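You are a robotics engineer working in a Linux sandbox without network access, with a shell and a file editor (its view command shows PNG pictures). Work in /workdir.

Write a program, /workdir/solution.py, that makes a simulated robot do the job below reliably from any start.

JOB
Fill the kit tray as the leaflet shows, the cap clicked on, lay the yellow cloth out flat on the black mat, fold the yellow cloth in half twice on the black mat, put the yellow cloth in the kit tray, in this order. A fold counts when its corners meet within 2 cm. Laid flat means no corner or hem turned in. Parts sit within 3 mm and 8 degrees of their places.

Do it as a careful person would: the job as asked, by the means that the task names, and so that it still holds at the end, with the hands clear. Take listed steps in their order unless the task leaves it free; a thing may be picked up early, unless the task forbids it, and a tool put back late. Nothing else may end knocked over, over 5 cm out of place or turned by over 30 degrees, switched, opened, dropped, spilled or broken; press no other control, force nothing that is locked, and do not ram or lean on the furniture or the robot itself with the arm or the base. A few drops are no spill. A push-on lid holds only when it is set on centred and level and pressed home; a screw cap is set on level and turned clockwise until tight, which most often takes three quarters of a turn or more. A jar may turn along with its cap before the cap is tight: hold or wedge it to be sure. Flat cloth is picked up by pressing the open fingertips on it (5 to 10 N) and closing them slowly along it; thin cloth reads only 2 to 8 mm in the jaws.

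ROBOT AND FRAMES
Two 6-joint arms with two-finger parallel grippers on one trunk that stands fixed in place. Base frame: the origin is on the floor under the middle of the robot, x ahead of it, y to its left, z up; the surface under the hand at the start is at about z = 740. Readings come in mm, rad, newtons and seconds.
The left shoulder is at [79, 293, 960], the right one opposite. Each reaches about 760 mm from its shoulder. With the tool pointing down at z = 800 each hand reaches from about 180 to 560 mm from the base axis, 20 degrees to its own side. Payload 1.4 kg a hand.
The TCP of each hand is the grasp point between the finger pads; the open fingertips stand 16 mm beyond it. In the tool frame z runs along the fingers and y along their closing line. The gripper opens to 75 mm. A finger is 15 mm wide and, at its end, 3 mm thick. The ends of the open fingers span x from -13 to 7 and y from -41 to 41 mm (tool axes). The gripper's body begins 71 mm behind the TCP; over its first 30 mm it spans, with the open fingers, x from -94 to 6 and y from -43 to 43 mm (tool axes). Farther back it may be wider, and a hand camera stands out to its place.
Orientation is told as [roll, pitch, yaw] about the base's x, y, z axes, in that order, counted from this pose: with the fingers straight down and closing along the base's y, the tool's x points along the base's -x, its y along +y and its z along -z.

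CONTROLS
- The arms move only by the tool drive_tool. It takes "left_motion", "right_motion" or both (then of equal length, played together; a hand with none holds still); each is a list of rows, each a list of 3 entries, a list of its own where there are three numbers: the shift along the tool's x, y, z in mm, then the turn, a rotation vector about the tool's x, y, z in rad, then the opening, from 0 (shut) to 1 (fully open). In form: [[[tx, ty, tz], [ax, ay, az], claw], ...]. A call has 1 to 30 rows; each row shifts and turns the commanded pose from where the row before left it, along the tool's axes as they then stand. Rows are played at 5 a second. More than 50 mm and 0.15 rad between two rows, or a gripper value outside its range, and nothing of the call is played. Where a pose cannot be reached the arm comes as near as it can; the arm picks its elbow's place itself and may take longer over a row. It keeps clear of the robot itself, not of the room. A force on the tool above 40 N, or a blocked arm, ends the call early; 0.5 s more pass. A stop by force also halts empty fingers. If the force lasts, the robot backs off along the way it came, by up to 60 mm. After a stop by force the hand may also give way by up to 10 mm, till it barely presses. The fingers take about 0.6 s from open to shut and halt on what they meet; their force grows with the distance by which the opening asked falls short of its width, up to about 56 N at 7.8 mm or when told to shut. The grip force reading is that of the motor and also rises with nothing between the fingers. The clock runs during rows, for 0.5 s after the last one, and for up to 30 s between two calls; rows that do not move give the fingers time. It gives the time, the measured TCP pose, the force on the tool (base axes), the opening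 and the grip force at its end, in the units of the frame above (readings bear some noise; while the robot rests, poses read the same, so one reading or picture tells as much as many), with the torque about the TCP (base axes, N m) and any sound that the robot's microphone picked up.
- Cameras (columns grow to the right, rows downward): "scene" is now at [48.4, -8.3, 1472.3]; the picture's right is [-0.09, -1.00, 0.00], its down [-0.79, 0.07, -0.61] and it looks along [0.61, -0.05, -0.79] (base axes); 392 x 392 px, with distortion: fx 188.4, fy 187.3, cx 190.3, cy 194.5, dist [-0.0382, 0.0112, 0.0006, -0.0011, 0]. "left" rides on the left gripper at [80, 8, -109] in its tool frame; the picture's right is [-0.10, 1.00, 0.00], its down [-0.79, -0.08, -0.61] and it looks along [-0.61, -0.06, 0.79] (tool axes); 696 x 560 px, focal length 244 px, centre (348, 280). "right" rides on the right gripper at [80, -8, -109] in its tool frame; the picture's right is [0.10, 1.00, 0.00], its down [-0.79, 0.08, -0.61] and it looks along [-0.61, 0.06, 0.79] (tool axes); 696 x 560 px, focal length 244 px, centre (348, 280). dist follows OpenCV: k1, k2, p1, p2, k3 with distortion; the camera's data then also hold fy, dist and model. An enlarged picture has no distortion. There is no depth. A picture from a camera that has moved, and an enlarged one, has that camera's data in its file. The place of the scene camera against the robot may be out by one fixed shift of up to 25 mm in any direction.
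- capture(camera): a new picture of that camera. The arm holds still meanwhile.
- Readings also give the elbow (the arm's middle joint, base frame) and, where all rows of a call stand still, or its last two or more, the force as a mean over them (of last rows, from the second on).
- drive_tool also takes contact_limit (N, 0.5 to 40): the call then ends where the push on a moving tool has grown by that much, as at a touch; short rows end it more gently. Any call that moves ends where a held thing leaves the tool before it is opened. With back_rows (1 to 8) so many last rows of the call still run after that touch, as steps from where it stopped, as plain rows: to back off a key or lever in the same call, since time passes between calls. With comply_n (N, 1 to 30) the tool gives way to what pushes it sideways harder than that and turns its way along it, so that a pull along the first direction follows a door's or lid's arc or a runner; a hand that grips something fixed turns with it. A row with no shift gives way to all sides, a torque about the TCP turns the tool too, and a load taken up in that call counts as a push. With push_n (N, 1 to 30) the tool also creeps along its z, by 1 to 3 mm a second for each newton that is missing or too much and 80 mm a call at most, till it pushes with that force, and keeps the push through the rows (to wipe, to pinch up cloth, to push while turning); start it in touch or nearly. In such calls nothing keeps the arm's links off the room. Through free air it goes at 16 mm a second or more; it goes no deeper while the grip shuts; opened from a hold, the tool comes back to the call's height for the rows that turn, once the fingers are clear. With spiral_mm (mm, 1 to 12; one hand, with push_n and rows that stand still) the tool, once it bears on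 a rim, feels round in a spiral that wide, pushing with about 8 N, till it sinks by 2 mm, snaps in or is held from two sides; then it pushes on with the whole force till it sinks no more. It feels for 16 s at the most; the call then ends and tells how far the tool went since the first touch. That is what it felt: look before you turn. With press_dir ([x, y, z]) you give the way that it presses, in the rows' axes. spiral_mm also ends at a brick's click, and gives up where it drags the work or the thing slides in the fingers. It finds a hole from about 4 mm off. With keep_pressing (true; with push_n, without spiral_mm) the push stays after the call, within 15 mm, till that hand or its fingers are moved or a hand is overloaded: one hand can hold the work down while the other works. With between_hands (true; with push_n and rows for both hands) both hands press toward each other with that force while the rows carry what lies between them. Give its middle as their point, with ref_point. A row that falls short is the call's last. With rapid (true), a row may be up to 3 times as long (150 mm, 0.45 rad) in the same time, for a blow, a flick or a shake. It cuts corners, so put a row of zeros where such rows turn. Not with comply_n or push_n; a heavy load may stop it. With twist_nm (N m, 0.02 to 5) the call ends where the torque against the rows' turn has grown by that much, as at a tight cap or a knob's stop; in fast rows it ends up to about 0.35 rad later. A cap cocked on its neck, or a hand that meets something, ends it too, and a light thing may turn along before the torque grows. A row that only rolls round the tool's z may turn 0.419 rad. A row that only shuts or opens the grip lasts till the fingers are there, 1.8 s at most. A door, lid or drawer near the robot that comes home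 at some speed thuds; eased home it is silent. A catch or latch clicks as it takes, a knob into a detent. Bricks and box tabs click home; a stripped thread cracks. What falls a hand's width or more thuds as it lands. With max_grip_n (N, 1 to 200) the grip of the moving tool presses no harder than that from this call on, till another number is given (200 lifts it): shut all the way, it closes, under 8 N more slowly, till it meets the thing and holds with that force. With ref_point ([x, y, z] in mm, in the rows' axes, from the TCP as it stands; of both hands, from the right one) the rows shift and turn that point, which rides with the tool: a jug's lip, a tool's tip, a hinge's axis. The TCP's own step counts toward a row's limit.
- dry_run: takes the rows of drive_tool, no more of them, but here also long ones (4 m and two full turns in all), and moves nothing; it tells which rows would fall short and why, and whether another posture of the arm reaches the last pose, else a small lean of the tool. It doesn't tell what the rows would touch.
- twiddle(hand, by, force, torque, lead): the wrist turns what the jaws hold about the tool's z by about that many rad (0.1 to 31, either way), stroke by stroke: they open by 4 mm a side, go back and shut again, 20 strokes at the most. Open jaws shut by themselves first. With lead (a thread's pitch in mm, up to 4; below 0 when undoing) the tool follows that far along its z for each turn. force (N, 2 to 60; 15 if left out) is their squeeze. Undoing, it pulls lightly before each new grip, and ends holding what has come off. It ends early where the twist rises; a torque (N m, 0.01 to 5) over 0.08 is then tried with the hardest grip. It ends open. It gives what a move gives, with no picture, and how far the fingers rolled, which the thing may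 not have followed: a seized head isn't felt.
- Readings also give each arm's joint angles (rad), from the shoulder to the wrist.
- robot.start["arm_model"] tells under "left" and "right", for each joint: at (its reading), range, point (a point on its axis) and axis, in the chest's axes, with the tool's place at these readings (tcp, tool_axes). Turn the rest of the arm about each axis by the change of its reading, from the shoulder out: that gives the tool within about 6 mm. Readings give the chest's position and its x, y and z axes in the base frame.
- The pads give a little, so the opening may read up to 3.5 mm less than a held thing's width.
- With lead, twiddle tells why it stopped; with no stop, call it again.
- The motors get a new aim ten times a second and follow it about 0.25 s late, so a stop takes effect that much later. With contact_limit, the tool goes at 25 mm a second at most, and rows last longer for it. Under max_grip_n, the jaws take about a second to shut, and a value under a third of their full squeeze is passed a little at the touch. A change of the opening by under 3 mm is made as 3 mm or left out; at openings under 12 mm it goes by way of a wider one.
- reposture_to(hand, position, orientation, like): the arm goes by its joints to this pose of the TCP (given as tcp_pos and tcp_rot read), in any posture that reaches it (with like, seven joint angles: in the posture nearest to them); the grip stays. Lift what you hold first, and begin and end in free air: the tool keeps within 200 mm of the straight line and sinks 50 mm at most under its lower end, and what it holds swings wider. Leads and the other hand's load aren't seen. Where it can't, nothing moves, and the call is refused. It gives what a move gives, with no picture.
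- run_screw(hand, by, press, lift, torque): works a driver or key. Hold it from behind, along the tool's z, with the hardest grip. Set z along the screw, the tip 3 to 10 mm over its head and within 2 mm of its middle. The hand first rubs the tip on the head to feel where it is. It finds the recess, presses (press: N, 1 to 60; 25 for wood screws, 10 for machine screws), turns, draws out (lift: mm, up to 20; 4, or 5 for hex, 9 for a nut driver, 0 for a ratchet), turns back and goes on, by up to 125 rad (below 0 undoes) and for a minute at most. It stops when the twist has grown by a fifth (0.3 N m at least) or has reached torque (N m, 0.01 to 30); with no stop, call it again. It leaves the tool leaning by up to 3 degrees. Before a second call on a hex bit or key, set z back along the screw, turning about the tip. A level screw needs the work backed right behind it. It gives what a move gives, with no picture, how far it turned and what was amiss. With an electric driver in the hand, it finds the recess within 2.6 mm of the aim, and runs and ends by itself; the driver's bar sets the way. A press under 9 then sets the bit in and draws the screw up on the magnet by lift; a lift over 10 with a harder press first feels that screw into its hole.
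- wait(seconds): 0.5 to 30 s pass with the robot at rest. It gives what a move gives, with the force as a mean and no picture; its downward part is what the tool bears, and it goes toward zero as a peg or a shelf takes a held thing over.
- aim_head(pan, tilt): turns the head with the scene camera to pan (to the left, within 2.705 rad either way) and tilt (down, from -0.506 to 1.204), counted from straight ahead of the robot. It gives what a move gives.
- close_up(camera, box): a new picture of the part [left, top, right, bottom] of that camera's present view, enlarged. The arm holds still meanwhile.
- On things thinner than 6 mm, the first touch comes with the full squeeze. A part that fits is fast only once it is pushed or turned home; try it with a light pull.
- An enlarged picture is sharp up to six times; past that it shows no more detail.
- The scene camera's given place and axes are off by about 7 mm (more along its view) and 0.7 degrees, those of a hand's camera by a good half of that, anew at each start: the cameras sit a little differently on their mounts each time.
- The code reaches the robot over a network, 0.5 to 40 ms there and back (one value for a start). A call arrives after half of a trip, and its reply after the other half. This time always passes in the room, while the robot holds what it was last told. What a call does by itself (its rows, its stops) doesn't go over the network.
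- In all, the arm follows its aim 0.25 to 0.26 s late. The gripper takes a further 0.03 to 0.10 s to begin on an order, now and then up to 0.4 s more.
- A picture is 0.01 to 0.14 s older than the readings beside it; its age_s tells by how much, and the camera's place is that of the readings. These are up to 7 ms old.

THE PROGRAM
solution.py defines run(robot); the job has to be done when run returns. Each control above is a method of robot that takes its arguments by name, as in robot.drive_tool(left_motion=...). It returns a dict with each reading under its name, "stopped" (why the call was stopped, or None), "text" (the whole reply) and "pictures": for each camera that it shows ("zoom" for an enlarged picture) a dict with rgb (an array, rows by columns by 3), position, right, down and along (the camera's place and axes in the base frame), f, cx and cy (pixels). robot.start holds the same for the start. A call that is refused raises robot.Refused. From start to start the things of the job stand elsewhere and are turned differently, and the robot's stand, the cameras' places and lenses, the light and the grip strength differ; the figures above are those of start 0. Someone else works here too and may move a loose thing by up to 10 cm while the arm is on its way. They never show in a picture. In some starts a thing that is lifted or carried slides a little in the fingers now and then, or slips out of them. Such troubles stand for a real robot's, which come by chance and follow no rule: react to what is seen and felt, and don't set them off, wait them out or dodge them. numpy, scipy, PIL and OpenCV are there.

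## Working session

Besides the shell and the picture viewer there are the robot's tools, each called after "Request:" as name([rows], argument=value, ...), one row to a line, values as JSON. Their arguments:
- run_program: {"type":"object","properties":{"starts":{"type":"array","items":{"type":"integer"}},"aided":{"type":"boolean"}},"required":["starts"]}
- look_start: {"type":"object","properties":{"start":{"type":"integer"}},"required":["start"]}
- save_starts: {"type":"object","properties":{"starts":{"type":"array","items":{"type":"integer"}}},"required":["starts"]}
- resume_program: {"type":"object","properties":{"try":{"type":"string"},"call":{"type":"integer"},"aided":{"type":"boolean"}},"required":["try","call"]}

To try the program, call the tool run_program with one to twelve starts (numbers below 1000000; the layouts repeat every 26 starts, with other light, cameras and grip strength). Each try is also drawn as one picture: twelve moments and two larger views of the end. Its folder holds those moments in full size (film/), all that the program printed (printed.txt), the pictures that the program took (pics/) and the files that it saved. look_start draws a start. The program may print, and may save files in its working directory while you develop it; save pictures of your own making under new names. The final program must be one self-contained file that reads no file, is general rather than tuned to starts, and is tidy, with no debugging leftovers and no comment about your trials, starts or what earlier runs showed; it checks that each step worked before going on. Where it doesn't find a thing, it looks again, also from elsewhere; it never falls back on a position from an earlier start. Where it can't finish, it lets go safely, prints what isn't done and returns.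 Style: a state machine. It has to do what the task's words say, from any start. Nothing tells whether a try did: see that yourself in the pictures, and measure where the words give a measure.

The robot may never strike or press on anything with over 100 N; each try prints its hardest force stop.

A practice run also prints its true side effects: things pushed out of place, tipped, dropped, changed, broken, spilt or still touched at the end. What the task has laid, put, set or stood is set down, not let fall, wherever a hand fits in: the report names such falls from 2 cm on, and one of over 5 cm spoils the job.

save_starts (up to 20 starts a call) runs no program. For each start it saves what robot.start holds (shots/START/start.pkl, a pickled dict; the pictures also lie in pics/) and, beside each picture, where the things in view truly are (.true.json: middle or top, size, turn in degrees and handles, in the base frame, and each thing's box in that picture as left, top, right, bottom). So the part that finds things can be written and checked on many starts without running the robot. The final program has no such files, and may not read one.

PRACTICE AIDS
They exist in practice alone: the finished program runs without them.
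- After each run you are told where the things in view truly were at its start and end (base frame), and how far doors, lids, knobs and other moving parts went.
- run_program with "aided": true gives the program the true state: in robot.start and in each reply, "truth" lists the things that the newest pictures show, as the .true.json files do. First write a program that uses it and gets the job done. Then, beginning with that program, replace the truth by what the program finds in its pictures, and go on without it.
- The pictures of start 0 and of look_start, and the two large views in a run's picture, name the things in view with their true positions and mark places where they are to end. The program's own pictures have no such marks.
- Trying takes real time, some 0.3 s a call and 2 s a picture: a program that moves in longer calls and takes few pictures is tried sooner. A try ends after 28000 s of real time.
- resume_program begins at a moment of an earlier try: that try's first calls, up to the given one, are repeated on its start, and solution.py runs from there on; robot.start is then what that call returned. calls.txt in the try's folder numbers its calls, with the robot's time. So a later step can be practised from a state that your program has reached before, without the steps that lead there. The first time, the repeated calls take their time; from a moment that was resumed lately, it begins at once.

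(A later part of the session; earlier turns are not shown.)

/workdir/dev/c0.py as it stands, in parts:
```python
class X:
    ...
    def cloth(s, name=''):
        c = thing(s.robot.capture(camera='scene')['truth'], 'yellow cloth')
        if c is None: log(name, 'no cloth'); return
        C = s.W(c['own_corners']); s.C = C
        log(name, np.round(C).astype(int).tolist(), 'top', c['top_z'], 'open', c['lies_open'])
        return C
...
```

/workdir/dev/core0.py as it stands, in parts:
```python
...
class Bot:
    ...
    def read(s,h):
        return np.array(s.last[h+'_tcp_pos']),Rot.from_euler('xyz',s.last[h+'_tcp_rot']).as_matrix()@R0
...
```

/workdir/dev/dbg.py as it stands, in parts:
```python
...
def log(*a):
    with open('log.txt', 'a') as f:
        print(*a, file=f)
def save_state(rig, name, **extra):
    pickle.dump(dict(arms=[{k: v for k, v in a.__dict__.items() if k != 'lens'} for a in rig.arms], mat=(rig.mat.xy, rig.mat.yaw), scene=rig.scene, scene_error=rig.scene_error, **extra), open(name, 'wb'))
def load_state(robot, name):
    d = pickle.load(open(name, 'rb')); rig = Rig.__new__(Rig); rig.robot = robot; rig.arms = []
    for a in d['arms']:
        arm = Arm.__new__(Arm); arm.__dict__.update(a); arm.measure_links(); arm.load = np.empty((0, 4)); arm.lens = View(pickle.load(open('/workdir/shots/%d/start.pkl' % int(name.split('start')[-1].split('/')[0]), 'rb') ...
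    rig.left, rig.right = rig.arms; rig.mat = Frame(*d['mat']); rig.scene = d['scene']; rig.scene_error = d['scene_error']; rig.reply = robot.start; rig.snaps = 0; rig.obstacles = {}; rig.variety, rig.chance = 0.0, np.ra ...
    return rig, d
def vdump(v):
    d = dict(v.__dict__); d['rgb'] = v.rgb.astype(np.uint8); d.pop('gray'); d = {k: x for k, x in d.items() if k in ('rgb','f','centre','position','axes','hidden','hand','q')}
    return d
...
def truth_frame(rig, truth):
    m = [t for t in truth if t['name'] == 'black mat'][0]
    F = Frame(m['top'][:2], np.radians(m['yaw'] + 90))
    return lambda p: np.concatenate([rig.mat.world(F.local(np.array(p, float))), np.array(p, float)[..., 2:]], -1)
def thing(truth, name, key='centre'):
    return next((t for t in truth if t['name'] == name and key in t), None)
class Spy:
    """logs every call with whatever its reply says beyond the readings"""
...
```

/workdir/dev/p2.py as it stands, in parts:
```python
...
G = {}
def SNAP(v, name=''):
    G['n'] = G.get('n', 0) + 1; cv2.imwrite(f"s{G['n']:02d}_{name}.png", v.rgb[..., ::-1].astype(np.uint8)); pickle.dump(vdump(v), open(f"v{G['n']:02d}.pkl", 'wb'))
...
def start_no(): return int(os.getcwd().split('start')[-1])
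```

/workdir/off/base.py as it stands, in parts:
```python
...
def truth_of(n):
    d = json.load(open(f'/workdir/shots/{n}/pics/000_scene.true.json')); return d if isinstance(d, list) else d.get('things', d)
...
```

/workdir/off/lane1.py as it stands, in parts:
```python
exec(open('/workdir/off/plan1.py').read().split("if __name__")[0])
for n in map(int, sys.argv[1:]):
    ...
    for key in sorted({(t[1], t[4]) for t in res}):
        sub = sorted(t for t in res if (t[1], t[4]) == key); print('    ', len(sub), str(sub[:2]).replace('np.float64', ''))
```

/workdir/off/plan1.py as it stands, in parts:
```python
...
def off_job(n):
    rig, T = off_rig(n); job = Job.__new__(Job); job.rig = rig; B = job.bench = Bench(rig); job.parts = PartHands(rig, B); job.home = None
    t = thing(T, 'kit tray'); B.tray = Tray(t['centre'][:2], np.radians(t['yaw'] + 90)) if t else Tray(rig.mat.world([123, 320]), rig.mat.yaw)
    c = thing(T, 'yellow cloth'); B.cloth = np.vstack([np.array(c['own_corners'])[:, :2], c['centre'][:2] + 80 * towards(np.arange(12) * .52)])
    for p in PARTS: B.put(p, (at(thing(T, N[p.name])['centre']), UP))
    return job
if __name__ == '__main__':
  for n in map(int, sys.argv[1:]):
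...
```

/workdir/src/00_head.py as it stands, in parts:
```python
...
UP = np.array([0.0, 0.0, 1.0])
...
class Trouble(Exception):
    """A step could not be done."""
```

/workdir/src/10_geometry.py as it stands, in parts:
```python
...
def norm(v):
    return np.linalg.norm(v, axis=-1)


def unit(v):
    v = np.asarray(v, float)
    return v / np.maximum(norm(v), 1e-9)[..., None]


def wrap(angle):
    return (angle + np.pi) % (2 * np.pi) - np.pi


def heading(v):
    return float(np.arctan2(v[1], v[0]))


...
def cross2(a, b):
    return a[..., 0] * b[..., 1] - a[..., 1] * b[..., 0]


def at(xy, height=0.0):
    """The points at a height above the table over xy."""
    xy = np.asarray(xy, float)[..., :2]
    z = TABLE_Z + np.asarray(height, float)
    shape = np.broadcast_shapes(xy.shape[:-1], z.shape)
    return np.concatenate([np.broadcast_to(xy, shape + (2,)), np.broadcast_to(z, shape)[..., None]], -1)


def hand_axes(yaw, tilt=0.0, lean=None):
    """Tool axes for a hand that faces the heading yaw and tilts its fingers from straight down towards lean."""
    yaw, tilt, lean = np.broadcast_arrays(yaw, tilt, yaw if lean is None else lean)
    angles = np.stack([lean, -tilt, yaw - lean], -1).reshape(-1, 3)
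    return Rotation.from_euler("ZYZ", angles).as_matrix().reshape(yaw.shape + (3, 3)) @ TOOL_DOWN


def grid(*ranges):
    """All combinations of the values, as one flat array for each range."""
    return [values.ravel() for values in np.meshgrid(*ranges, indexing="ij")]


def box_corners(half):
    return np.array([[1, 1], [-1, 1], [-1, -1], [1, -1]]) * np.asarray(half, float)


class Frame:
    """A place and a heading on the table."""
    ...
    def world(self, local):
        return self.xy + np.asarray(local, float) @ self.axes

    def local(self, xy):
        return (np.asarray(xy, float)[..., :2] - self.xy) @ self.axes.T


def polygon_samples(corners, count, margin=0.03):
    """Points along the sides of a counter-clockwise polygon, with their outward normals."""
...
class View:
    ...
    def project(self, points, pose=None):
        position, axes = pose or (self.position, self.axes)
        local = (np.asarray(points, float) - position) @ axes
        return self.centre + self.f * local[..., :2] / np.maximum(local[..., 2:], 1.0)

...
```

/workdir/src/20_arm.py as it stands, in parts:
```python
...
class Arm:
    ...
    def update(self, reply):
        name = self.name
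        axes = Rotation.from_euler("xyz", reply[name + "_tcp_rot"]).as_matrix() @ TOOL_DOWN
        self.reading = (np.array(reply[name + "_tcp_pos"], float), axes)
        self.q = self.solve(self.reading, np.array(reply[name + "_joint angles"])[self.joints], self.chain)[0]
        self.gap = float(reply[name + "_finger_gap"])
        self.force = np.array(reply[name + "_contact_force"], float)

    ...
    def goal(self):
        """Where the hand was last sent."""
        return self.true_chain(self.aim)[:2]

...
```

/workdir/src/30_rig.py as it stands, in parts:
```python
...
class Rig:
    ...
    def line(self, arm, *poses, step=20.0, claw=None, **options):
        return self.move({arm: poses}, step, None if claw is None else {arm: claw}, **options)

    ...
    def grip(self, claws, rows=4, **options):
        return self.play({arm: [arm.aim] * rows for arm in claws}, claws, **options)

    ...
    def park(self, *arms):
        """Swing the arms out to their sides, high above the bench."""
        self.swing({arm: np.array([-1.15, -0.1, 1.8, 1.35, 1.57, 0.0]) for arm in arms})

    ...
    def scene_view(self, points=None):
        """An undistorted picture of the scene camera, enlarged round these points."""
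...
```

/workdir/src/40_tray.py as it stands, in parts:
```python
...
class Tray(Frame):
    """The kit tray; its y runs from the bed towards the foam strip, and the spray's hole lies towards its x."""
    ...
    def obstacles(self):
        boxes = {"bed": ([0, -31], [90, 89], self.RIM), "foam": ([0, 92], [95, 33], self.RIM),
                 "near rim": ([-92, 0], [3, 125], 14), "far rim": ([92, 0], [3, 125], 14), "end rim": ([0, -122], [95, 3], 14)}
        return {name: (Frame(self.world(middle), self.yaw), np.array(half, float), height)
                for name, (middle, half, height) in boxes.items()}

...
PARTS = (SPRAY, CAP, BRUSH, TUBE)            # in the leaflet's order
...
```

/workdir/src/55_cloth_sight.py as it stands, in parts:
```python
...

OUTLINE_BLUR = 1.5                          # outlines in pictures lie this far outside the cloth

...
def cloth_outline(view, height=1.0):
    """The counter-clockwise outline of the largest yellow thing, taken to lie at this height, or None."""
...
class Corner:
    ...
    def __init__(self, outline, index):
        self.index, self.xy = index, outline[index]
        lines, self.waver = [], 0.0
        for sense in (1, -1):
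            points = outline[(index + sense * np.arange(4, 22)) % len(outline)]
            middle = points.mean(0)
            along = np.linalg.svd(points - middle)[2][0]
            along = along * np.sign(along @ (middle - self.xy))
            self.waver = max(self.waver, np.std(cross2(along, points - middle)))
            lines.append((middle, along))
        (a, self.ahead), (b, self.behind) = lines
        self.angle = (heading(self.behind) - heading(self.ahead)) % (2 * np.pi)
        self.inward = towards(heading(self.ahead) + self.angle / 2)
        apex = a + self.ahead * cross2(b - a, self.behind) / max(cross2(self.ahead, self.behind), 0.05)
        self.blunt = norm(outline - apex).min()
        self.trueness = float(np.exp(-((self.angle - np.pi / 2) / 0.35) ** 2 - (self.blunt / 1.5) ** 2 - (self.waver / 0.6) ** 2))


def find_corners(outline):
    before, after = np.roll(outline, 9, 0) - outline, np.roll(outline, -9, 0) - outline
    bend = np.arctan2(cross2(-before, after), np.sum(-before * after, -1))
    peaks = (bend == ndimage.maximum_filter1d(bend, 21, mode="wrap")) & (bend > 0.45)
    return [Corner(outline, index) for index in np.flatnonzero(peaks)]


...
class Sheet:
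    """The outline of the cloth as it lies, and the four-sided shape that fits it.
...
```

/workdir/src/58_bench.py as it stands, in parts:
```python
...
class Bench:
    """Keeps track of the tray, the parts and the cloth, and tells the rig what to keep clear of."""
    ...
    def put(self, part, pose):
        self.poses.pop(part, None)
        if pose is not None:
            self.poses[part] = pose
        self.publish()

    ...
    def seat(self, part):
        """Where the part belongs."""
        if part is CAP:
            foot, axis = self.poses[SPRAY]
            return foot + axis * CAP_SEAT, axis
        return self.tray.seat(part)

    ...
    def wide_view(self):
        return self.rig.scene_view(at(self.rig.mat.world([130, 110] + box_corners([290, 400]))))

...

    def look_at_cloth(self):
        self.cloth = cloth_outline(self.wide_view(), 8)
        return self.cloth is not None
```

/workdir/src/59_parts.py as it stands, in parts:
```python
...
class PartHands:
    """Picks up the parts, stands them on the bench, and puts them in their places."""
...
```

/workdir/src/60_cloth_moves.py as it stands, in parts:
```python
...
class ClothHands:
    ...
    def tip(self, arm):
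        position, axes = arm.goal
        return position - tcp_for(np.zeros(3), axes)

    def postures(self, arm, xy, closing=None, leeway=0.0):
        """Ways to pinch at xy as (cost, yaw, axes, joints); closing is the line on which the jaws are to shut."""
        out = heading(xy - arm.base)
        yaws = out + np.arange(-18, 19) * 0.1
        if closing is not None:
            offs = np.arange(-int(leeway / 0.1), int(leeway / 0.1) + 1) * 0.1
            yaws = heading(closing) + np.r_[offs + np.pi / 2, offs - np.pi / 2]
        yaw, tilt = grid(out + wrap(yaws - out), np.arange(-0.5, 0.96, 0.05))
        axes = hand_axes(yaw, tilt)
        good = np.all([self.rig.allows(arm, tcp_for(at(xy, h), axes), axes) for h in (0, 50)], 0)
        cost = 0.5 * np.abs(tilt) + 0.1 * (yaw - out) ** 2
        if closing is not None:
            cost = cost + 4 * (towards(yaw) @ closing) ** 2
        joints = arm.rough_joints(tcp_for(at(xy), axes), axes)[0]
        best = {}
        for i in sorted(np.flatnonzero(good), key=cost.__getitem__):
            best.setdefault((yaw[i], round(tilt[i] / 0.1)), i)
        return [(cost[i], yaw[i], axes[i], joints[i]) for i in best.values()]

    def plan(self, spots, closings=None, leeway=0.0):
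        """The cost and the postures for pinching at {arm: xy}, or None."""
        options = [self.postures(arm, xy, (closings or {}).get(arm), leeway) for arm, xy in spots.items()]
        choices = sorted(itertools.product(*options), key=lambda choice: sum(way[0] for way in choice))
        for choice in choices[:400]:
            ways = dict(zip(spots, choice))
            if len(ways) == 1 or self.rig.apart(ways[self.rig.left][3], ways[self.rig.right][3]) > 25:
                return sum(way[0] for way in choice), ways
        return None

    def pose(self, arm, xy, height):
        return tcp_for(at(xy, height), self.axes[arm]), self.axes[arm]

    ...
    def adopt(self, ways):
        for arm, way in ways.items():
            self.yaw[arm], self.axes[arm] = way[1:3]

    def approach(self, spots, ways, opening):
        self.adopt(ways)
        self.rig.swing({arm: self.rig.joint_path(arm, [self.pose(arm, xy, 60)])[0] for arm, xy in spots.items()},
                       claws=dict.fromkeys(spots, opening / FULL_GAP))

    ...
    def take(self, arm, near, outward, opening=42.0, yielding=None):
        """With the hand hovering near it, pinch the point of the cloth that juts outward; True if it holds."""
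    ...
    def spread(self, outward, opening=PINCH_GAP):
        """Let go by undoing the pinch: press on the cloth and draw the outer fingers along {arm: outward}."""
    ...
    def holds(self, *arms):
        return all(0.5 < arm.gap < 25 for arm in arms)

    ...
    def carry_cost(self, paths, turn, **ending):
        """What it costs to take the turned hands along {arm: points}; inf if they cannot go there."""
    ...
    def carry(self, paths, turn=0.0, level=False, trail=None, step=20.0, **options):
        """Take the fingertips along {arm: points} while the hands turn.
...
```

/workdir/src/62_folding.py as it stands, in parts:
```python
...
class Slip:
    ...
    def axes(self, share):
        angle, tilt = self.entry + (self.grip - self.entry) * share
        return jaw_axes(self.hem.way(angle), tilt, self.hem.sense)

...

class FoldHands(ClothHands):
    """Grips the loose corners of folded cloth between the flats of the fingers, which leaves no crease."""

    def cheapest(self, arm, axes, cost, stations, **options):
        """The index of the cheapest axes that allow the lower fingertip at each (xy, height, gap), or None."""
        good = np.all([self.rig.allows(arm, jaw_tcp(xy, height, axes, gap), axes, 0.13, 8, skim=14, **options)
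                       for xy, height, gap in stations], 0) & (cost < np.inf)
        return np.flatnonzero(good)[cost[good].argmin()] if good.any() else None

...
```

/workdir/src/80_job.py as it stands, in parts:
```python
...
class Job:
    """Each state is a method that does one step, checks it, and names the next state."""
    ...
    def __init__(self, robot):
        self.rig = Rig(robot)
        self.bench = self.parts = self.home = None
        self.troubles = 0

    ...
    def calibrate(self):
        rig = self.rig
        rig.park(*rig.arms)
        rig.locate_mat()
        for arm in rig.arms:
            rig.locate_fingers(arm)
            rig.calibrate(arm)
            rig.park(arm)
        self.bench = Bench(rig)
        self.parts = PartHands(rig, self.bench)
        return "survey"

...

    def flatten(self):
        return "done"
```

```bash
cd /workdir; cat > src/61_spreading.py <<'E'


# ---------------------------------------------------------------- laying the cloth out

class Grab:
    """Two corners of the cloth's outline, and how likely they are the two ends of one of its hems."""

    def __init__(self, outline, left, right):
        self.left, self.right = left, right
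        self.chord = norm(left.xy - right.xy)
        self.line = (left.xy - right.xy) / max(self.chord, 1)
        ahead = (right.index - left.index) % len(outline)
        arc = min(ahead, len(outline) - ahead)
        facing = [max(corner.ahead @ line, corner.behind @ line) for corner, line in ((left, -self.line), (right, self.line))]
        straight = np.exp(-((self.chord - SIDE + 3) / 16) ** 2) * np.prod([0.5 + 0.5 * np.exp(12 * (cosine - 1)) for cosine in facing])
        self.hem = max(straight, 0.4 * np.exp(-((arc - SIDE) / 25) ** 2))
        self.worth = left.belief * right.belief * (self.hem + 0.05 * self.chord / SIDE) + 0.01 * self.chord / SIDE


class SpreadHands(ClothHands):
    """Lifts the cloth by its corners until it hangs free, and lays it down again while drawing it along."""

    OPENING = 42.0
    HEM_SPAN = SIDE - 2 * OPENING - 12      # between the fingertips, when they hold the two ends of a hem
    HANG = 290.0

    def __init__(self, rig):
        super().__init__(rig)
        self.lanes, self.hints = None, []

    def free(self, points, margin=8.0):
        """Whether cloth that lies at these points keeps off what stands on the bench."""
        return all((np.abs(frame.local(points)) > half + margin).any(-1).all() for frame, half, _ in self.rig.obstacles.values())

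    def lane_paths(self, place, sense, run, span):
        stations = ((run, self.HANG), (run - 10, 240), (50, 40), (0, 15))
        return {arm: [at(place.world([sense * (SIDE / 2 - 9 - back), arm.side * span / 2]), height) for back, height in stations]
                for arm in self.rig.arms}

    def find_lanes(self):
        """Places on the mat for the flat cloth, best first, each with the way and the run to lay it there."""
        mat, lanes = self.rig.mat, []
        for yaw, x, y in zip(*grid(mat.yaw + np.arange(-1, 2) * np.pi / 2, [-20, 0, 20], [-38, -20, 0, 20, 38])):
            place = Frame(mat.world([x, y]), yaw)
            middles = {arm: place.world([0, arm.side * (SIDE / 2 - 12)]) for arm in self.rig.arms}
            halving = abs(yaw) < 1 and self.plan(middles, dict.fromkeys(middles, place.axes[0]))
            if not halving or not self.free(polygon_samples(place.world(box_corners([SIDE / 2] * 2)), 8, 0)[0]):
                continue
            self.adopt(dict.fromkeys(self.rig.arms, (0, yaw, hand_axes(yaw, 0.3))))
            for sense, run in itertools.product((1, -1), (330, 280)):
                paths = self.lane_paths(place, sense, run, self.HEM_SPAN)
                if min(path[0][0] for path in paths.values()) > 205:
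                    swept = place.world(np.stack(grid(-sense * np.arange(130, run - 90, 20), np.arange(-125, 126, 25)), -1))
                    cost = self.carry_cost(paths, 0.0, level=True) + halving[0] + np.hypot(x / 20, y / 38) ** 2 * 0.1
                    lanes.append((cost + 0.2 * (run < 300) + 0.4 * (not self.free(swept)) + G.get('sense', 0) * sense, place, sense, run))
        return [lane[1:] for lane in sorted(lanes, key=lambda lane: lane[0]) if lane[0] < np.inf]

    def corners_of(self, outline):
        """The outline's corners, with the belief that each is one of the cloth's own."""
        corners = find_corners(outline)
        for xy, belief in self.hints:
            xy = outline[(outline @ xy).argmax()] if norm(xy) < 2 else xy
            nearest = min(corners, key=lambda corner: norm(corner.xy - xy))
            if norm(nearest.xy - xy) < 35:
                nearest.belief = 1 - (1 - nearest.belief) * (1 - belief)
        return corners

    def plan_grab(self, grab):
        """The spots, the postures and the lane for laying the cloth by these two corners, and the cost; or None."""
        left, right = self.rig.arms
        spots = {arm: corner.xy + corner.inward * 13 - arm.side * grab.line * self.OPENING / 2
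                 for arm, corner in ((left, grab.left), (right, grab.right))}
        span = max(norm(spots[left] - spots[right]) - self.OPENING + 4, self.HEM_SPAN * (grab.hem > 0.2))
        nearer = {arm: xy - arm.side * grab.line * 10 for arm, xy in spots.items()}
        plan = span > 135 and self.plan(nearer, dict.fromkeys(spots, grab.line), 0.5, senses=(-1,))
        if not plan:
            return None
        self.adopt(plan[1])
        for place, sense, run in self.lanes[:12]:
            turn = wrap(place.yaw + np.pi / 2 - heading(grab.line))
            if self.carry_cost(self.lane_paths(place, sense, run, span), turn, level=True) < 2:
                return plan[0] + 0.1 * turn ** 2, spots, plan[1], (place, sense, run), span
        return None

    def best_grab(self, outline, corners):
        """The most promising pair of corners that the hands can take, with its plan; or None."""
        self.lanes = self.lanes or self.find_lanes()
        grabs = [Grab(outline, a, b) for a, b in itertools.permutations(corners, 2) if norm(a.xy - b.xy) > 170]
        best = (0.0, None)
        for grab in sorted(grabs, key=lambda grab: -grab.worth)[:30]:
            plan = grab.worth > best[0] and abs(wrap(heading(grab.line) - np.pi / 2)) < 2.1 and self.plan_grab(grab)
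            if plan and grab.worth / (1 + 0.3 * plan[0]) > best[0]:
                best = (grab.worth / (1 + 0.3 * plan[0]), (grab, *plan[1:]))
        return best[1]

    def lay_by_pair(self, grab, spots, ways, lane, span):
        """True if the cloth was lifted by both corners and laid on the mat."""
        rig, (left, right), (place, sense, _) = self.rig, self.rig.arms, lane
        self.hints = []
        self.approach(spots, ways, self.OPENING)
        if not self.take(left, spots[left], -grab.left.inward, self.OPENING):
            return False
        if not self.take(right, spots[right] + grab.line * 12, -grab.right.inward, self.OPENING, left):
            self.spread({left: grab.line}, self.OPENING)
            return False
        ends = np.array([self.tip(arm)[:2] for arm in rig.arms])
        held, width = Frame(ends.mean(0), heading(ends[0] - ends[1]) - np.pi / 2), norm(ends[0] - ends[1])
        turn = wrap(place.yaw - held.yaw)
        log('   gaps', left.gap, right.gap, 'width', round(width), 'span', round(span), 'turn', round(turn, 2), 'lane', rig.mat.local(place.xy), round(place.yaw, 2), lane[1:], list(self.bite.values()))
        span = max(width, self.HEM_SPAN + 2 * self.OPENING - sum(self.bite.values())) if grab.hem > 0.2 else width - 5
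        self.carry({arm: [self.tip(arm) + UP * 70] for arm in spots})
        self.carry({arm: [at(Frame(held.xy + (place.xy - held.xy) * share, held.yaw + turn * share).world([0, arm.side * width / 2]), height)
                          for share, height in zip(np.linspace(0.2, 1, 5), (200, 260, 280, 290, 290))] for arm in spots}, turn)
        paths = self.lane_paths(*lane, span)
        self.carry({arm: path[:1] for arm, path in paths.items()})
        rig.grip(dict.fromkeys(spots, 0), 3)
        log('   hang', left.gap, right.gap, [(arm.pose[0] - arm.goal[0]).round() for arm in spots]); CLOTH('   hang')
        self.carry({arm: path[1:] for arm, path in paths.items()}, level=True)
        kept = self.holds(*spots)
        self.spread({arm: place.axes[1] * arm.side for arm in spots}, self.OPENING)
        for arm, corner in ((left, grab.left), (right, grab.right)):
            self.hints.append((place.world([sense * SIDE / 2, arm.side * (span / 2 + self.OPENING + 6)]), 0.7 * corner.belief))
        self.hints.append((-sense * place.axes[0], 0.6))
        return kept

    def plan_trail(self, corner):
        """The hand, its posture and the path for drawing the cloth out by one corner, so that both hands reach it then; or None."""
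        mat, options = self.rig.mat, []
        spot = corner.xy + corner.inward * (13 + self.OPENING / 2)
        for arm in self.rig.arms:
            plan = self.plan({arm: spot}, {arm: corner.inward}, 0.8)
            if plan is None:
                continue
            self.adopt(plan[1])
            lines = []
            for x, y, way in zip(*grid([-60, -20, 20, 60], [-30, 0, 30, 60], np.arange(16) * np.pi / 8)):
                lane = Frame(mat.world([x, y]), way)
                strip = lane.world(np.stack(grid(np.arange(-190, 171, 30), [-70, 0, 70]), -1))
                if self.free(strip, 20) and mat.local(strip)[:, 0].min() > -165 and strip[:, 0].min() > 200:
                    lines.append((norm(lane.xy - [400, 0]) / 300 + 0.6 * np.cos(way) ** 2, lane))
            for cost, lane in sorted(lines, key=lambda line: line[0])[:24]:
                path = [at(lane.world([along, 0]), height) for along, height in ((-190, 335), (-175, 300), (100, 35), (140, 15))]
                closing = heading(plan[1][arm][2][:2, 1])
                turn = wrap(2 * (lane.yaw - closing)) / 2
                options.append((cost + plan[0] + self.carry_cost({arm: path}, turn, level=True), arm, spot, plan[1], path, turn))
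        best = min(options, key=lambda option: option[0], default=(np.inf,))
        return best[1:] if best[0] < np.inf else None

    def trail(self, corner, arm, spot, ways, path, turn):
        """True if the cloth was lifted by the corner and drawn out behind it."""
        self.hints = []
        self.approach({arm: spot}, ways, self.OPENING)
        if not self.take(arm, spot, -corner.inward, self.OPENING):
            return False
        start, way = self.tip(arm), unit(path[-1] - path[0] - UP * (path[-1] - path[0])[2])[:2]
        log('   gap', arm.gap, arm.name, 'turn', round(turn, 2), self.rig.mat.local(np.array(path)[[0, -1]]).round())
        self.carry({arm: [start + UP * 70, at(start + (path[0] - start) * 0.3, 280), path[0]]}, turn)
        self.rig.grip({arm: 0}, 3); CLOTH('   hang')
        self.carry({arm: path[1:]}, level=True)
        kept = self.holds(arm)
        self.spread({arm: way}, self.OPENING)
        self.hints = [(path[-1][:2] + way * (self.OPENING + 10), 0.8 * corner.belief), (-way, 0.8)]
        return kept
E
python3 - <<'E'
s=open('/workdir/src/60_cloth_moves.py').read()
s=s.replace("def postures(self, arm, xy, closing=None, leeway=0.0):","def postures(self, arm, xy, closing=None, leeway=0.0, senses=(1, -1)):")
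s=s.replace("yaws = heading(closing) + np.r_[offs + np.pi / 2, offs - np.pi / 2]","yaws = heading(closing) + np.concatenate([offs + sense * np.pi / 2 for sense in senses])")
s=s.replace("def plan(self, spots, closings=None, leeway=0.0):","def plan(self, spots, closings=None, leeway=0.0, senses=(1, -1)):")
s=s.replace("(closings or {}).get(arm), leeway) for","(closings or {}).get(arm), leeway, senses) for")
open('/workdir/src/60_cloth_moves.py','w').write(s)
s=open('/workdir/src/55_cloth_sight.py').read()
s=s.replace("self.trueness = float(np.exp(-((self.angle - np.pi / 2) / 0.35) ** 2 - (self.blunt / 1.5) ** 2 - (self.waver / 0.6) ** 2))","self.belief = 0.12 + 0.8 * np.exp(-((self.angle - np.pi / 2) / 0.4) ** 2 - (self.blunt / 3) ** 2 - (self.waver / 1.2) ** 2)")
s=s.replace("OUTLINE_BLUR = 1.5 ","SIDE = 250.0                                # of the square cloth\nOUTLINE_BLUR = 1.5 ")
s+='''        self.nicks = np.array([norm(outline - corner).min() for corner in self.corners])
        self.bulge = np.abs(np.min(cross2(unit(self.edges), outline[:, None] - self.corners), 1) + OUTLINE_BLUR).max()

    @property
    def flat(self):
        """Whether it is the whole square, with no corner or hem turned in."""
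        return np.abs(self.sides - SIDE).max() < 12 and self.area > SIDE ** 2 * 0.98 and self.nicks.max() < 5 and self.bulge < 7
'''
open('/workdir/src/55_cloth_sight.py','w').write(s)
s=open('/workdir/src/62_folding.py').read()
s=s.replace("class FoldHands(ClothHands)","class FoldHands(SpreadHands)")
open('/workdir/src/62_folding.py','w').write(s)
s=open('/workdir/src/58_bench.py').read()
s=s.replace('''    def look_at_cloth(self):
        self.cloth = cloth_outline(self.wide_view(), 8)
        return self.cloth is not None
''','''    def look_at_cloth(self, height=3.0):
        """True if the scene camera shows the cloth."""
        self.cloth = cloth_outline(self.wide_view(), height)
        if self.cloth is not None:
            view = self.rig.scene_view(np.vstack([at(self.cloth + offset, height) for offset in box_corners([12, 12])]))
            self.cloth = cloth_outline(view, height); G['view'] = view
        return self.cloth is not None
''')
open('/workdir/src/58_bench.py','w').write(s)
s=open('/workdir/src/80_job.py').read()
s=s.replace('''    def flatten(self):
        return "done"
''','''    def look_at_cloth(self, height):
        self.rig.park(*self.rig.arms)
        if not self.bench.look_at_cloth(height):
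            raise Trouble("the cloth is not in view")
        return self.bench.cloth

    def flatten(self):
        """Lift the cloth by two of its corners, or by one, and lay it out again, until it lies flat."""
        hands, outline = self.cloth, self.look_at_cloth(3)
        sheet, corners = Sheet(outline, self.rig.mat.yaw), hands.corners_of(outline)
        plan = None if sheet.flat else hands.best_grab(outline, corners)
        SHOW(sheet, corners, plan)
        if sheet.flat or G['n'] > G.get('max', 9):
            return "done"
        if plan is not None and plan[0].worth > 0.03:
            hands.lay_by_pair(*plan)
            return "flatten"
        for corner in sorted(corners, key=lambda corner: -corner.belief):
            plan = hands.plan_trail(corner)
            if plan is not None:
                hands.trail(corner, *plan)
                return "flatten"
        raise Trouble("no hand can reach the cloth")
''')
s=s.replace("        self.parts = PartHands(rig, self.bench)\n","        self.parts, self.cloth = PartHands(rig, self.bench), FoldHands(rig)\n").replace("self.bench = self.parts = self.home = None","self.bench = self.parts = self.cloth = self.home = None")
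open('/workdir/src/80_job.py','w').write(s)
E
cat > dev/f0.py <<'E'
def CLOTH(name='', show=True):
    T = G['x'].robot.capture(camera='scene').get('truth'); rig = G['job'].rig
    if not T: return
    if thing(T, 'black mat', 'top') and 'W' not in G: G['W'] = truth_frame(rig, T)
    c = thing(T, 'yellow cloth')
    if c is None or 'W' not in G: return log(name, 'no cloth')
    C = G['W'](c['own_corners']); G['open'] = c['lies_open']
    if show: log(name, np.c_[rig.mat.local(C), C[:, 2] - 740].round().astype(int).tolist(), 'top', c['top_z'] - 740, 'open', c['lies_open'])
    return C
def SHOW(sheet, corners=(), plan=None, name=''):
    v = G['view']; C = CLOTH('  truth'); G['n'] = G.get('n', 0) + 1; M = G['job'].rig.mat
    im = v.rgb[..., ::-1].astype(np.uint8).copy(); px = lambda p: tuple(int(k) for k in v.project(p))
    for i, c in enumerate(() if C is None else C): cv2.circle(im, px(c), 5, (255, 0, 0) if i % 2 else (0, 130, 0), 2)
    for c in corners: cv2.putText(im, str(int(c.belief * 10)), px(at(c.xy + c.inward * 16, 3)), 0, .55, (0, 0, 200), 2)
    if plan: cv2.arrowedLine(im, px(at(plan[0].right.xy, 3)), px(at(plan[0].left.xy, 3)), (255, 255, 255), 1, tipLength=.05)
    cv2.imwrite(f"s{G['n']:02d}_{name}{G.get('open', '')}.png", im)
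    pickle.dump(dict(view=vdump(v), C=C, mat=(M.xy, M.yaw), hints=G['job'].cloth.hints), open(f"d{G['n']:02d}.pkl", 'wb'))
    log(f"#{G['n']} call", G['x'].robot.n + G.get('call0', 0), 'area', round(sheet.area), 'sides', sheet.sides.round(), 'diag', sheet.diagonals.round(), 'nicks', sheet.nicks.round(1), 'bulge', round(sheet.bulge, 1), *(['worth', round(plan[0].worth, 2), 'hem', round(plan[0].hem, 2), 'chord', round(plan[0].chord)] if plan else []))
def resumed(robot):
    import glob
    n = start_no(); f = sorted(glob.glob(f'/workdir/runs/*_start{n}/state.pkl'))[-1]
    if not os.path.exists(f'/workdir/shots/{n}'): os.symlink(f'/workdir/shots/{n % 26}', f'/workdir/shots/{n}')
    job = Job.__new__(Job); job.rig, d = load_state(robot, f); job.troubles = 0; job.home = None; rig = job.rig
    B = job.bench = Bench(rig); job.parts, job.cloth = PartHands(rig, B), FoldHands(rig); B.tray = Tray(*d['tray'])
    for p in PARTS: B.put(p, B.seat(p))
    return job
@guard
def run(robot):
    robot = Spy(robot)
    class x: pass
    x.robot = robot; G['x'] = x; P = eval('dict(' + open('/workdir/dev/params.txt').read() + ')'); G.update(P)
    if robot.start['clock'] > 1:
        job = G['job'] = resumed(robot); job.run(P.get('state', 'flatten'))
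    else:
        job = G['job'] = Job(robot); flatten = job.flatten; snap = SNAP
        globals()['SNAP'] = globals()['TRUTH'] = lambda *a: None
        def first():
            save_state(job.rig, 'state.pkl', tray=(job.bench.tray.xy, job.bench.tray.yaw), calls=robot.n); log('PARTS DONE at call', robot.n); job.flatten = flatten
            return 'flatten'
        job.flatten = first; job.run()
E
echo "max=7" > dev/params.txt
echo '#!/bin/bash
cd /workdir; ./b.sh dev/dbg.py dev/p2.py dev/f0.py' > bf.sh; chmod +x bf.sh; ./bf.sh; grep -n "def polygon_samples" -A8 src/10_geometry.py; tail -n1 runs/131_start49/calls.txt runs/132_start72/calls.txt runs/129_start*/calls.txt | cut -c1-100
cat > off/sp1.py <<'E'
exec(open('/workdir/off/plan1.py').read().split("if __name__")[0])
for n in map(int, sys.argv[1:]):
    job = off_job(n); rig, B = job.rig, job.bench; M = rig.mat; l, r = rig.arms; H = FoldHands(rig); t0 = time.time()
    for p in PARTS: B.put(p, B.seat(p))
    L = H.lanes = H.find_lanes(); t1 = time.time()
    C = np.array(thing(truth_of(n), 'yellow cloth')['own_corners'])[:, :2]; c = min(C, key=lambda p: M.local(p)[0])
    class K: xy = c; inward = unit(C.mean(0) - c)
    p = H.plan_trail(K)
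    print(n, len(L), [(M.local(a.xy).round().tolist(), round(a.yaw, 1), s, r) for a, s, r in L[:2]], round(t1 - t0, 1), p and (p[0].name, M.local(np.array(p[3])[[0, -1]]).round().tolist(), round(p[4], 1)), round(time.time() - t1, 1))
E
python3 off/sp1.py 0 1 17 23 8 7 3 13 16 24 19 | sed 's/np.float64//g'
```

```text
84:def polygon_samples(corners, count, margin=0.03):
85-    """Points along the sides of a counter-clockwise polygon, with their outward normals."""
86-    share = np.linspace(margin, 1 - margin, count)[:, None]
87-    sides = list(zip(corners, np.roll(corners, -1, 0)))
88-    points = np.vstack([a + (b - a) * share for a, b in sides])
89-    normals = np.repeat([-left_of(unit(b - a)) for a, b in sides], count, 0)
90-    return points, normals
91-
92-
==> runs/131_start49/calls.txt <==
386 415.4 s close_up

==> runs/132_start72/calls.txt <==
381 402.3 s close_up

==> runs/129_start29/calls.txt <==
338 395.1 s close_up

==> runs/129_start45/calls.txt <==
202 223.2 s close_up

==> runs/129_start50/calls.txt <==
311 361.5 s close_up

==> runs/129_start72/calls.txt <==
196 111.3 s close_up
0 48 [([0.0, 38.0], 0.0, 1, 330), ([20.0, 20.0], 0.0, 1, 330)] 3.0 ('right', [[53.0, -116.0], [-74.0, 189.0]], -1.3) 0.7
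1 40 [([0.0, 0.0], 0.0, -1, 330), ([0.0, -20.0], 0.0, -1, 330)] 2.3 ('left', [[20.0, 160.0], [20.0, -170.0]], 1.3) 0.5
17 30 [([0.0, 0.0], 0.0, -1, 330), ([0.0, -20.0], 0.0, -1, 330)] 1.7 ('left', [[-53.0, 146.0], [74.0, -159.0]], -1.4) 0.3
23 55 [([0.0, 20.0], 0.0, 1, 330), ([0.0, 38.0], 0.0, 1, 330)] 2.6 ('right', [[-114.0, 194.0], [119.0, -39.0]], -1.2) 0.4
8 40 [([0.0, 20.0], 0.0, -1, 330), ([0.0, 38.0], 0.0, -1, 330)] 2.4 ('right', [[-114.0, 194.0], [119.0, -39.0]], -1.5) 0.4
7 30 [([0.0, 20.0], 0.0, -1, 330), ([0.0, 0.0], 0.0, -1, 330)] 1.9 ('right', [[53.0, -116.0], [-74.0, 189.0]], -1.2) 0.6
3 25 [([0.0, 0.0], 0.8, -1, 280), ([20.0, -0.0], 0.8, -1, 280)] 1.3 ('right', [[154.0, -74.0], [-79.0, 159.0]], -0.9) 1.0
13 50 [([0.0, 0.0], 0.8, -1, 280), ([0.0, 20.0], -0.8, -1, 330)] 2.6 ('right', [[154.0, -74.0], [-79.0, 159.0]], -1.1) 1.1
16 12 [([-0.0, 38.0], -0.8, -1, 330), ([20.0, 20.0], -0.8, -1, 330)] 1.0 ('right', [[154.0, -74.0], [-79.0, 159.0]], -0.9) 1.0
24 52 [([0.0, 0.0], 0.8, -1, 280), ([0.0, 0.0], 0.8, 1, 280)] 2.3 ('right', [[154.0, -74.0], [-79.0, 159.0]], -1.2) 0.7
19 50 [([0.0, 0.0], 0.8, -1, 280), ([0.0, 20.0], -0.8, -1, 330)] 2.4 ('left', [[-93.0, 236.0], [34.0, -69.0]], -1.3) 1.0
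```

Request:
run_program(starts=[52,53,43,55], aided=true)

```text
start 52: the program ran to its end; ended at 441 s after 396 calls; force stops 0; side effects: care cloth is still touched; picture: runs/133_start52/film.png
truly, at the start (base frame, mm): screen spray middle [591.0, -108.0, 784.0], turned 45.0 degrees; dust brush middle [651.0, -20.0, 776.0], turned -88.0 degrees; swab tube middle [415.0, -90.0, 773.0], turned 63.0 degrees; spray cap middle [590.0, -185.0, 753.0], turned 167.0 degrees; yellow cloth middle [351.0, 150.0, 757.0], its own corners [[366.0, 262.0, 742.0], [384.0, 178.0, 741.0], [425.0, 74.0, 741.0], [253.0, 154.0, 741.0]], 32% lying open; black mat top [422.0, -135.0, 740.0], turned -90.0 degrees; kit tray top [545.0, 154.0, 744.0], turned -90.0 degrees; kit tray middle [545.0, 185.0, 755.0], turned -90.0 degrees; thumb nut middle [555.0, -355.0, 745.0], turned -90.0 degrees; thumb nut middle [607.0, -355.0, 745.0], turned -90.0 degrees; face plate middle [635.0, -470.0, 755.0], turned -90.0 degrees; panel rest middle [635.0, -470.0, 746.0], turned -90.0 degrees; thumb nut middle [659.0, -355.0, 745.0], turned -90.0 degrees
truly, at the end (base frame, mm): screen spray middle [599.0, 276.0, 787.0], turned 156.0 degrees; dust brush middle [539.0, 276.0, 780.0], turned -62.0 degrees; swab tube middle [485.0, 275.0, 777.0], turned 138.0 degrees; spray cap middle [599.0, 276.0, 823.0], turned -118.0 degrees; yellow cloth middle [161.0, 474.0, 852.0], its own corners [[132.0, 542.0, 786.0], [219.0, 463.0, 701.0], [125.0, 490.0, 790.0], [152.0, 507.0, 976.0]], 18% lying open; black mat top [422.0, -135.0, 740.0], turned -90.0 degrees; kit tray top [543.0, 154.0, 744.0], turned -90.0 degrees
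Stopped in the step 'survey': the tray or the cloth is not in view.

start 53: the program ran to its end; ended at 702 s after 575 calls; force stops 0; side effects: care cloth is still touched; picture: runs/133_start53/film.png
truly, at the start (base frame, mm): screen spray middle [452.0, 51.0, 784.0], turned -21.0 degrees; dust brush middle [631.0, -18.0, 776.0], turned -145.0 degrees; swab tube middle [613.0, 40.0, 773.0], turned 82.0 degrees; spray cap middle [372.0, 131.0, 753.0], turned -147.0 degrees; yellow cloth middle [282.0, 377.0, 756.0], its own corners [[271.0, 496.0, 742.0], [249.0, 396.0, 741.0], [366.0, 311.0, 741.0], [185.0, 366.0, 738.0]], 33% lying open; black mat top [372.0, 65.0, 740.0], turned -90.0 degrees; kit tray top [495.0, 354.0, 744.0], turned -90.0 degrees; kit tray middle [495.0, 385.0, 755.0], turned -90.0 degrees; thumb nut middle [505.0, -155.0, 745.0], turned -90.0 degrees; face plate middle [585.0, -270.0, 755.0], turned -90.0 degrees; panel rest middle [585.0, -270.0, 746.0], turned -90.0 degrees; terminal case middle [585.0, -445.0, 766.0], turned -90.0 degrees; thumb nut middle [557.0, -155.0, 745.0], turned -90.0 degrees; keyboard unit middle [522.0, -597.0, 745.0], turned -88.0 degrees; thumb nut middle [609.0, -155.0, 745.0], turned -90.0 degrees; display unit middle [612.0, -597.0, 744.0], turned -92.0 degrees
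truly, at the end (base frame, mm): screen spray middle [544.0, 475.0, 787.0], turned 75.0 degrees; dust brush middle [485.0, 473.0, 780.0], turned -108.0 degrees; swab tube middle [430.0, 472.0, 777.0], turned 130.0 degrees; spray cap middle [544.0, 475.0, 823.0], turned -147.0 degrees; yellow cloth middle [147.0, 504.0, 845.0], its own corners [[220.0, 420.0, 773.0], [89.0, 553.0, 791.0], [134.0, 539.0, 979.0], [81.0, 520.0, 784.0]], 19% lying open; black mat top [372.0, 65.0, 740.0], turned -90.0 degrees; kit tray top [490.0, 351.0, 744.0], turned -89.0 degrees; kit tray middle [490.0, 382.0, 755.0], turned -89.0 degrees
Stopped in the step 'survey': the tray or the cloth is not in view.

start 43: the program ran to its end; ended at 384 s after 355 calls; force stops 0; side effects: care cloth on the floor; picture: runs/133_start43/film.png
truly, at the start (base frame, mm): screen spray middle [667.0, 348.0, 784.0], turned -114.0 degrees; dust brush middle [595.0, 169.0, 776.0], turned -62.0 degrees; swab tube middle [460.0, -7.0, 773.0], turned -99.0 degrees; spray cap middle [569.0, 326.0, 753.0], turned -84.0 degrees; yellow cloth middle [308.0, 519.0, 759.0], its own corners [[339.0, 643.0, 743.0], [314.0, 533.0, 741.0], [382.0, 456.0, 741.0], [211.0, 513.0, 741.0]], 31% lying open; black mat top [372.0, 215.0, 740.0], turned -90.0 degrees; kit tray top [495.0, 504.0, 744.0], turned -90.0 degrees; keyboard unit middle [522.0, -447.0, 745.0], turned -88.0 degrees; terminal case middle [585.0, -295.0, 766.0], turned -90.0 degrees; display unit middle [612.0, -447.0, 744.0], turned -92.0 degrees; cell cradle middle [535.0, -570.0, 744.0], turned -90.0 degrees; face plate middle [585.0, -120.0, 755.0], turned -90.0 degrees; panel rest middle [585.0, -120.0, 746.0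], turned -90.0 degrees; kit tray middle [495.0, 535.0, 755.0], turned -90.0 degrees; thumb nut middle [505.0, -5.0, 745.0], turned -90.0 degrees
truly, at the end (base frame, mm): screen spray middle [549.0, 626.0, 787.0], turned -49.0 degrees; dust brush middle [489.0, 626.0, 780.0], turned -34.0 degrees; swab tube middle [434.0, 625.0, 777.0], turned 15.0 degrees; spray cap middle [549.0, 626.0, 823.0], turned -51.0 degrees; yellow cloth middle [185.0, 478.0, 12.0], its own corners [[276.0, 533.0, 9.0], [90.0, 546.0, 1.0], [259.0, 496.0, 1.0], [273.0, 370.0, 1.0]], 36% lying open; black mat top [372.0, 215.0, 740.0], turned -90.0 degrees; kit tray top [493.0, 504.0, 744.0], turned -89.0 degrees; kit tray middle [493.0, 535.0, 755.0], turned -89.0 degrees
Stopped in the step 'survey': the tray or the cloth is not in view.

start 55: the program ran to its end; ended at 625 s after 485 calls; force stops 1, the hardest at 40 N; side effects: care cloth is still touched; picture: runs/133_start55/film.png
truly, at the start (base frame, mm): screen spray middle [361.0, -264.0, 784.0], turned 113.0 degrees; dust brush middle [406.0, -421.0, 776.0], turned 57.0 degrees; swab tube middle [492.0, -264.0, 773.0], turned 162.0 degrees; spray cap middle [584.0, -208.0, 753.0], turned -31.0 degrees; yellow cloth middle [455.0, 75.0, 757.0], its own corners [[552.0, 140.0, 741.0], [493.0, 66.0, 741.0], [445.0, -36.0, 741.0], [396.0, 139.0, 709.0]], 34% lying open; black mat top [344.0, -182.0, 740.0], turned -135.0 degrees; kit tray top [636.0, -64.0, 744.0], turned -135.0 degrees; face plate middle [258.0, -569.0, 755.0], turned -135.0 degrees; thumb nut middle [283.0, -431.0, 745.0], turned -135.0 degrees; panel rest middle [258.0, -569.0, 746.0], turned -135.0 degrees; thumb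 nut middle [320.0, -468.0, 745.0], turned -135.0 degrees; thumb nut middle [356.0, -505.0, 745.0], turned -135.0 degrees; thumb nut middle [393.0, -542.0, 745.0], turned -135.0 degrees; encoder knob middle [375.0, -644.0, 747.0], turned -135.0 degrees; terminal case middle [134.0, -693.0, 766.0], turned -135.0 degrees; encoder knob middle [332.0, -686.0, 747.0], turned -135.0 degrees
truly, at the end (base frame, mm): screen spray middle [764.0, -24.0, 787.0], turned 105.0 degrees; dust brush middle [722.0, 18.0, 780.0], turned 38.0 degrees; swab tube middle [684.0, 58.0, 777.0], turned 124.0 degrees; spray cap middle [764.0, -24.0, 823.0], turned -36.0 degrees; yellow cloth middle [476.0, -68.0, 978.0], its own corners [[466.0, -151.0, 1045.0], [447.0, 2.0, 1058.0], [437.0, 39.0, 857.0], [487.0, -181.0, 863.0]], 14% lying open; black mat top [344.0, -182.0, 740.0], turned -135.0 degrees; kit tray top [637.0, -69.0, 744.0], turned -136.0 degrees; care kit leaflet middle [761.0, -311.0, 873.0], turned -122.0 degrees; kit tray middle [659.0, -47.0, 755.0], turned -136.0 degrees
```

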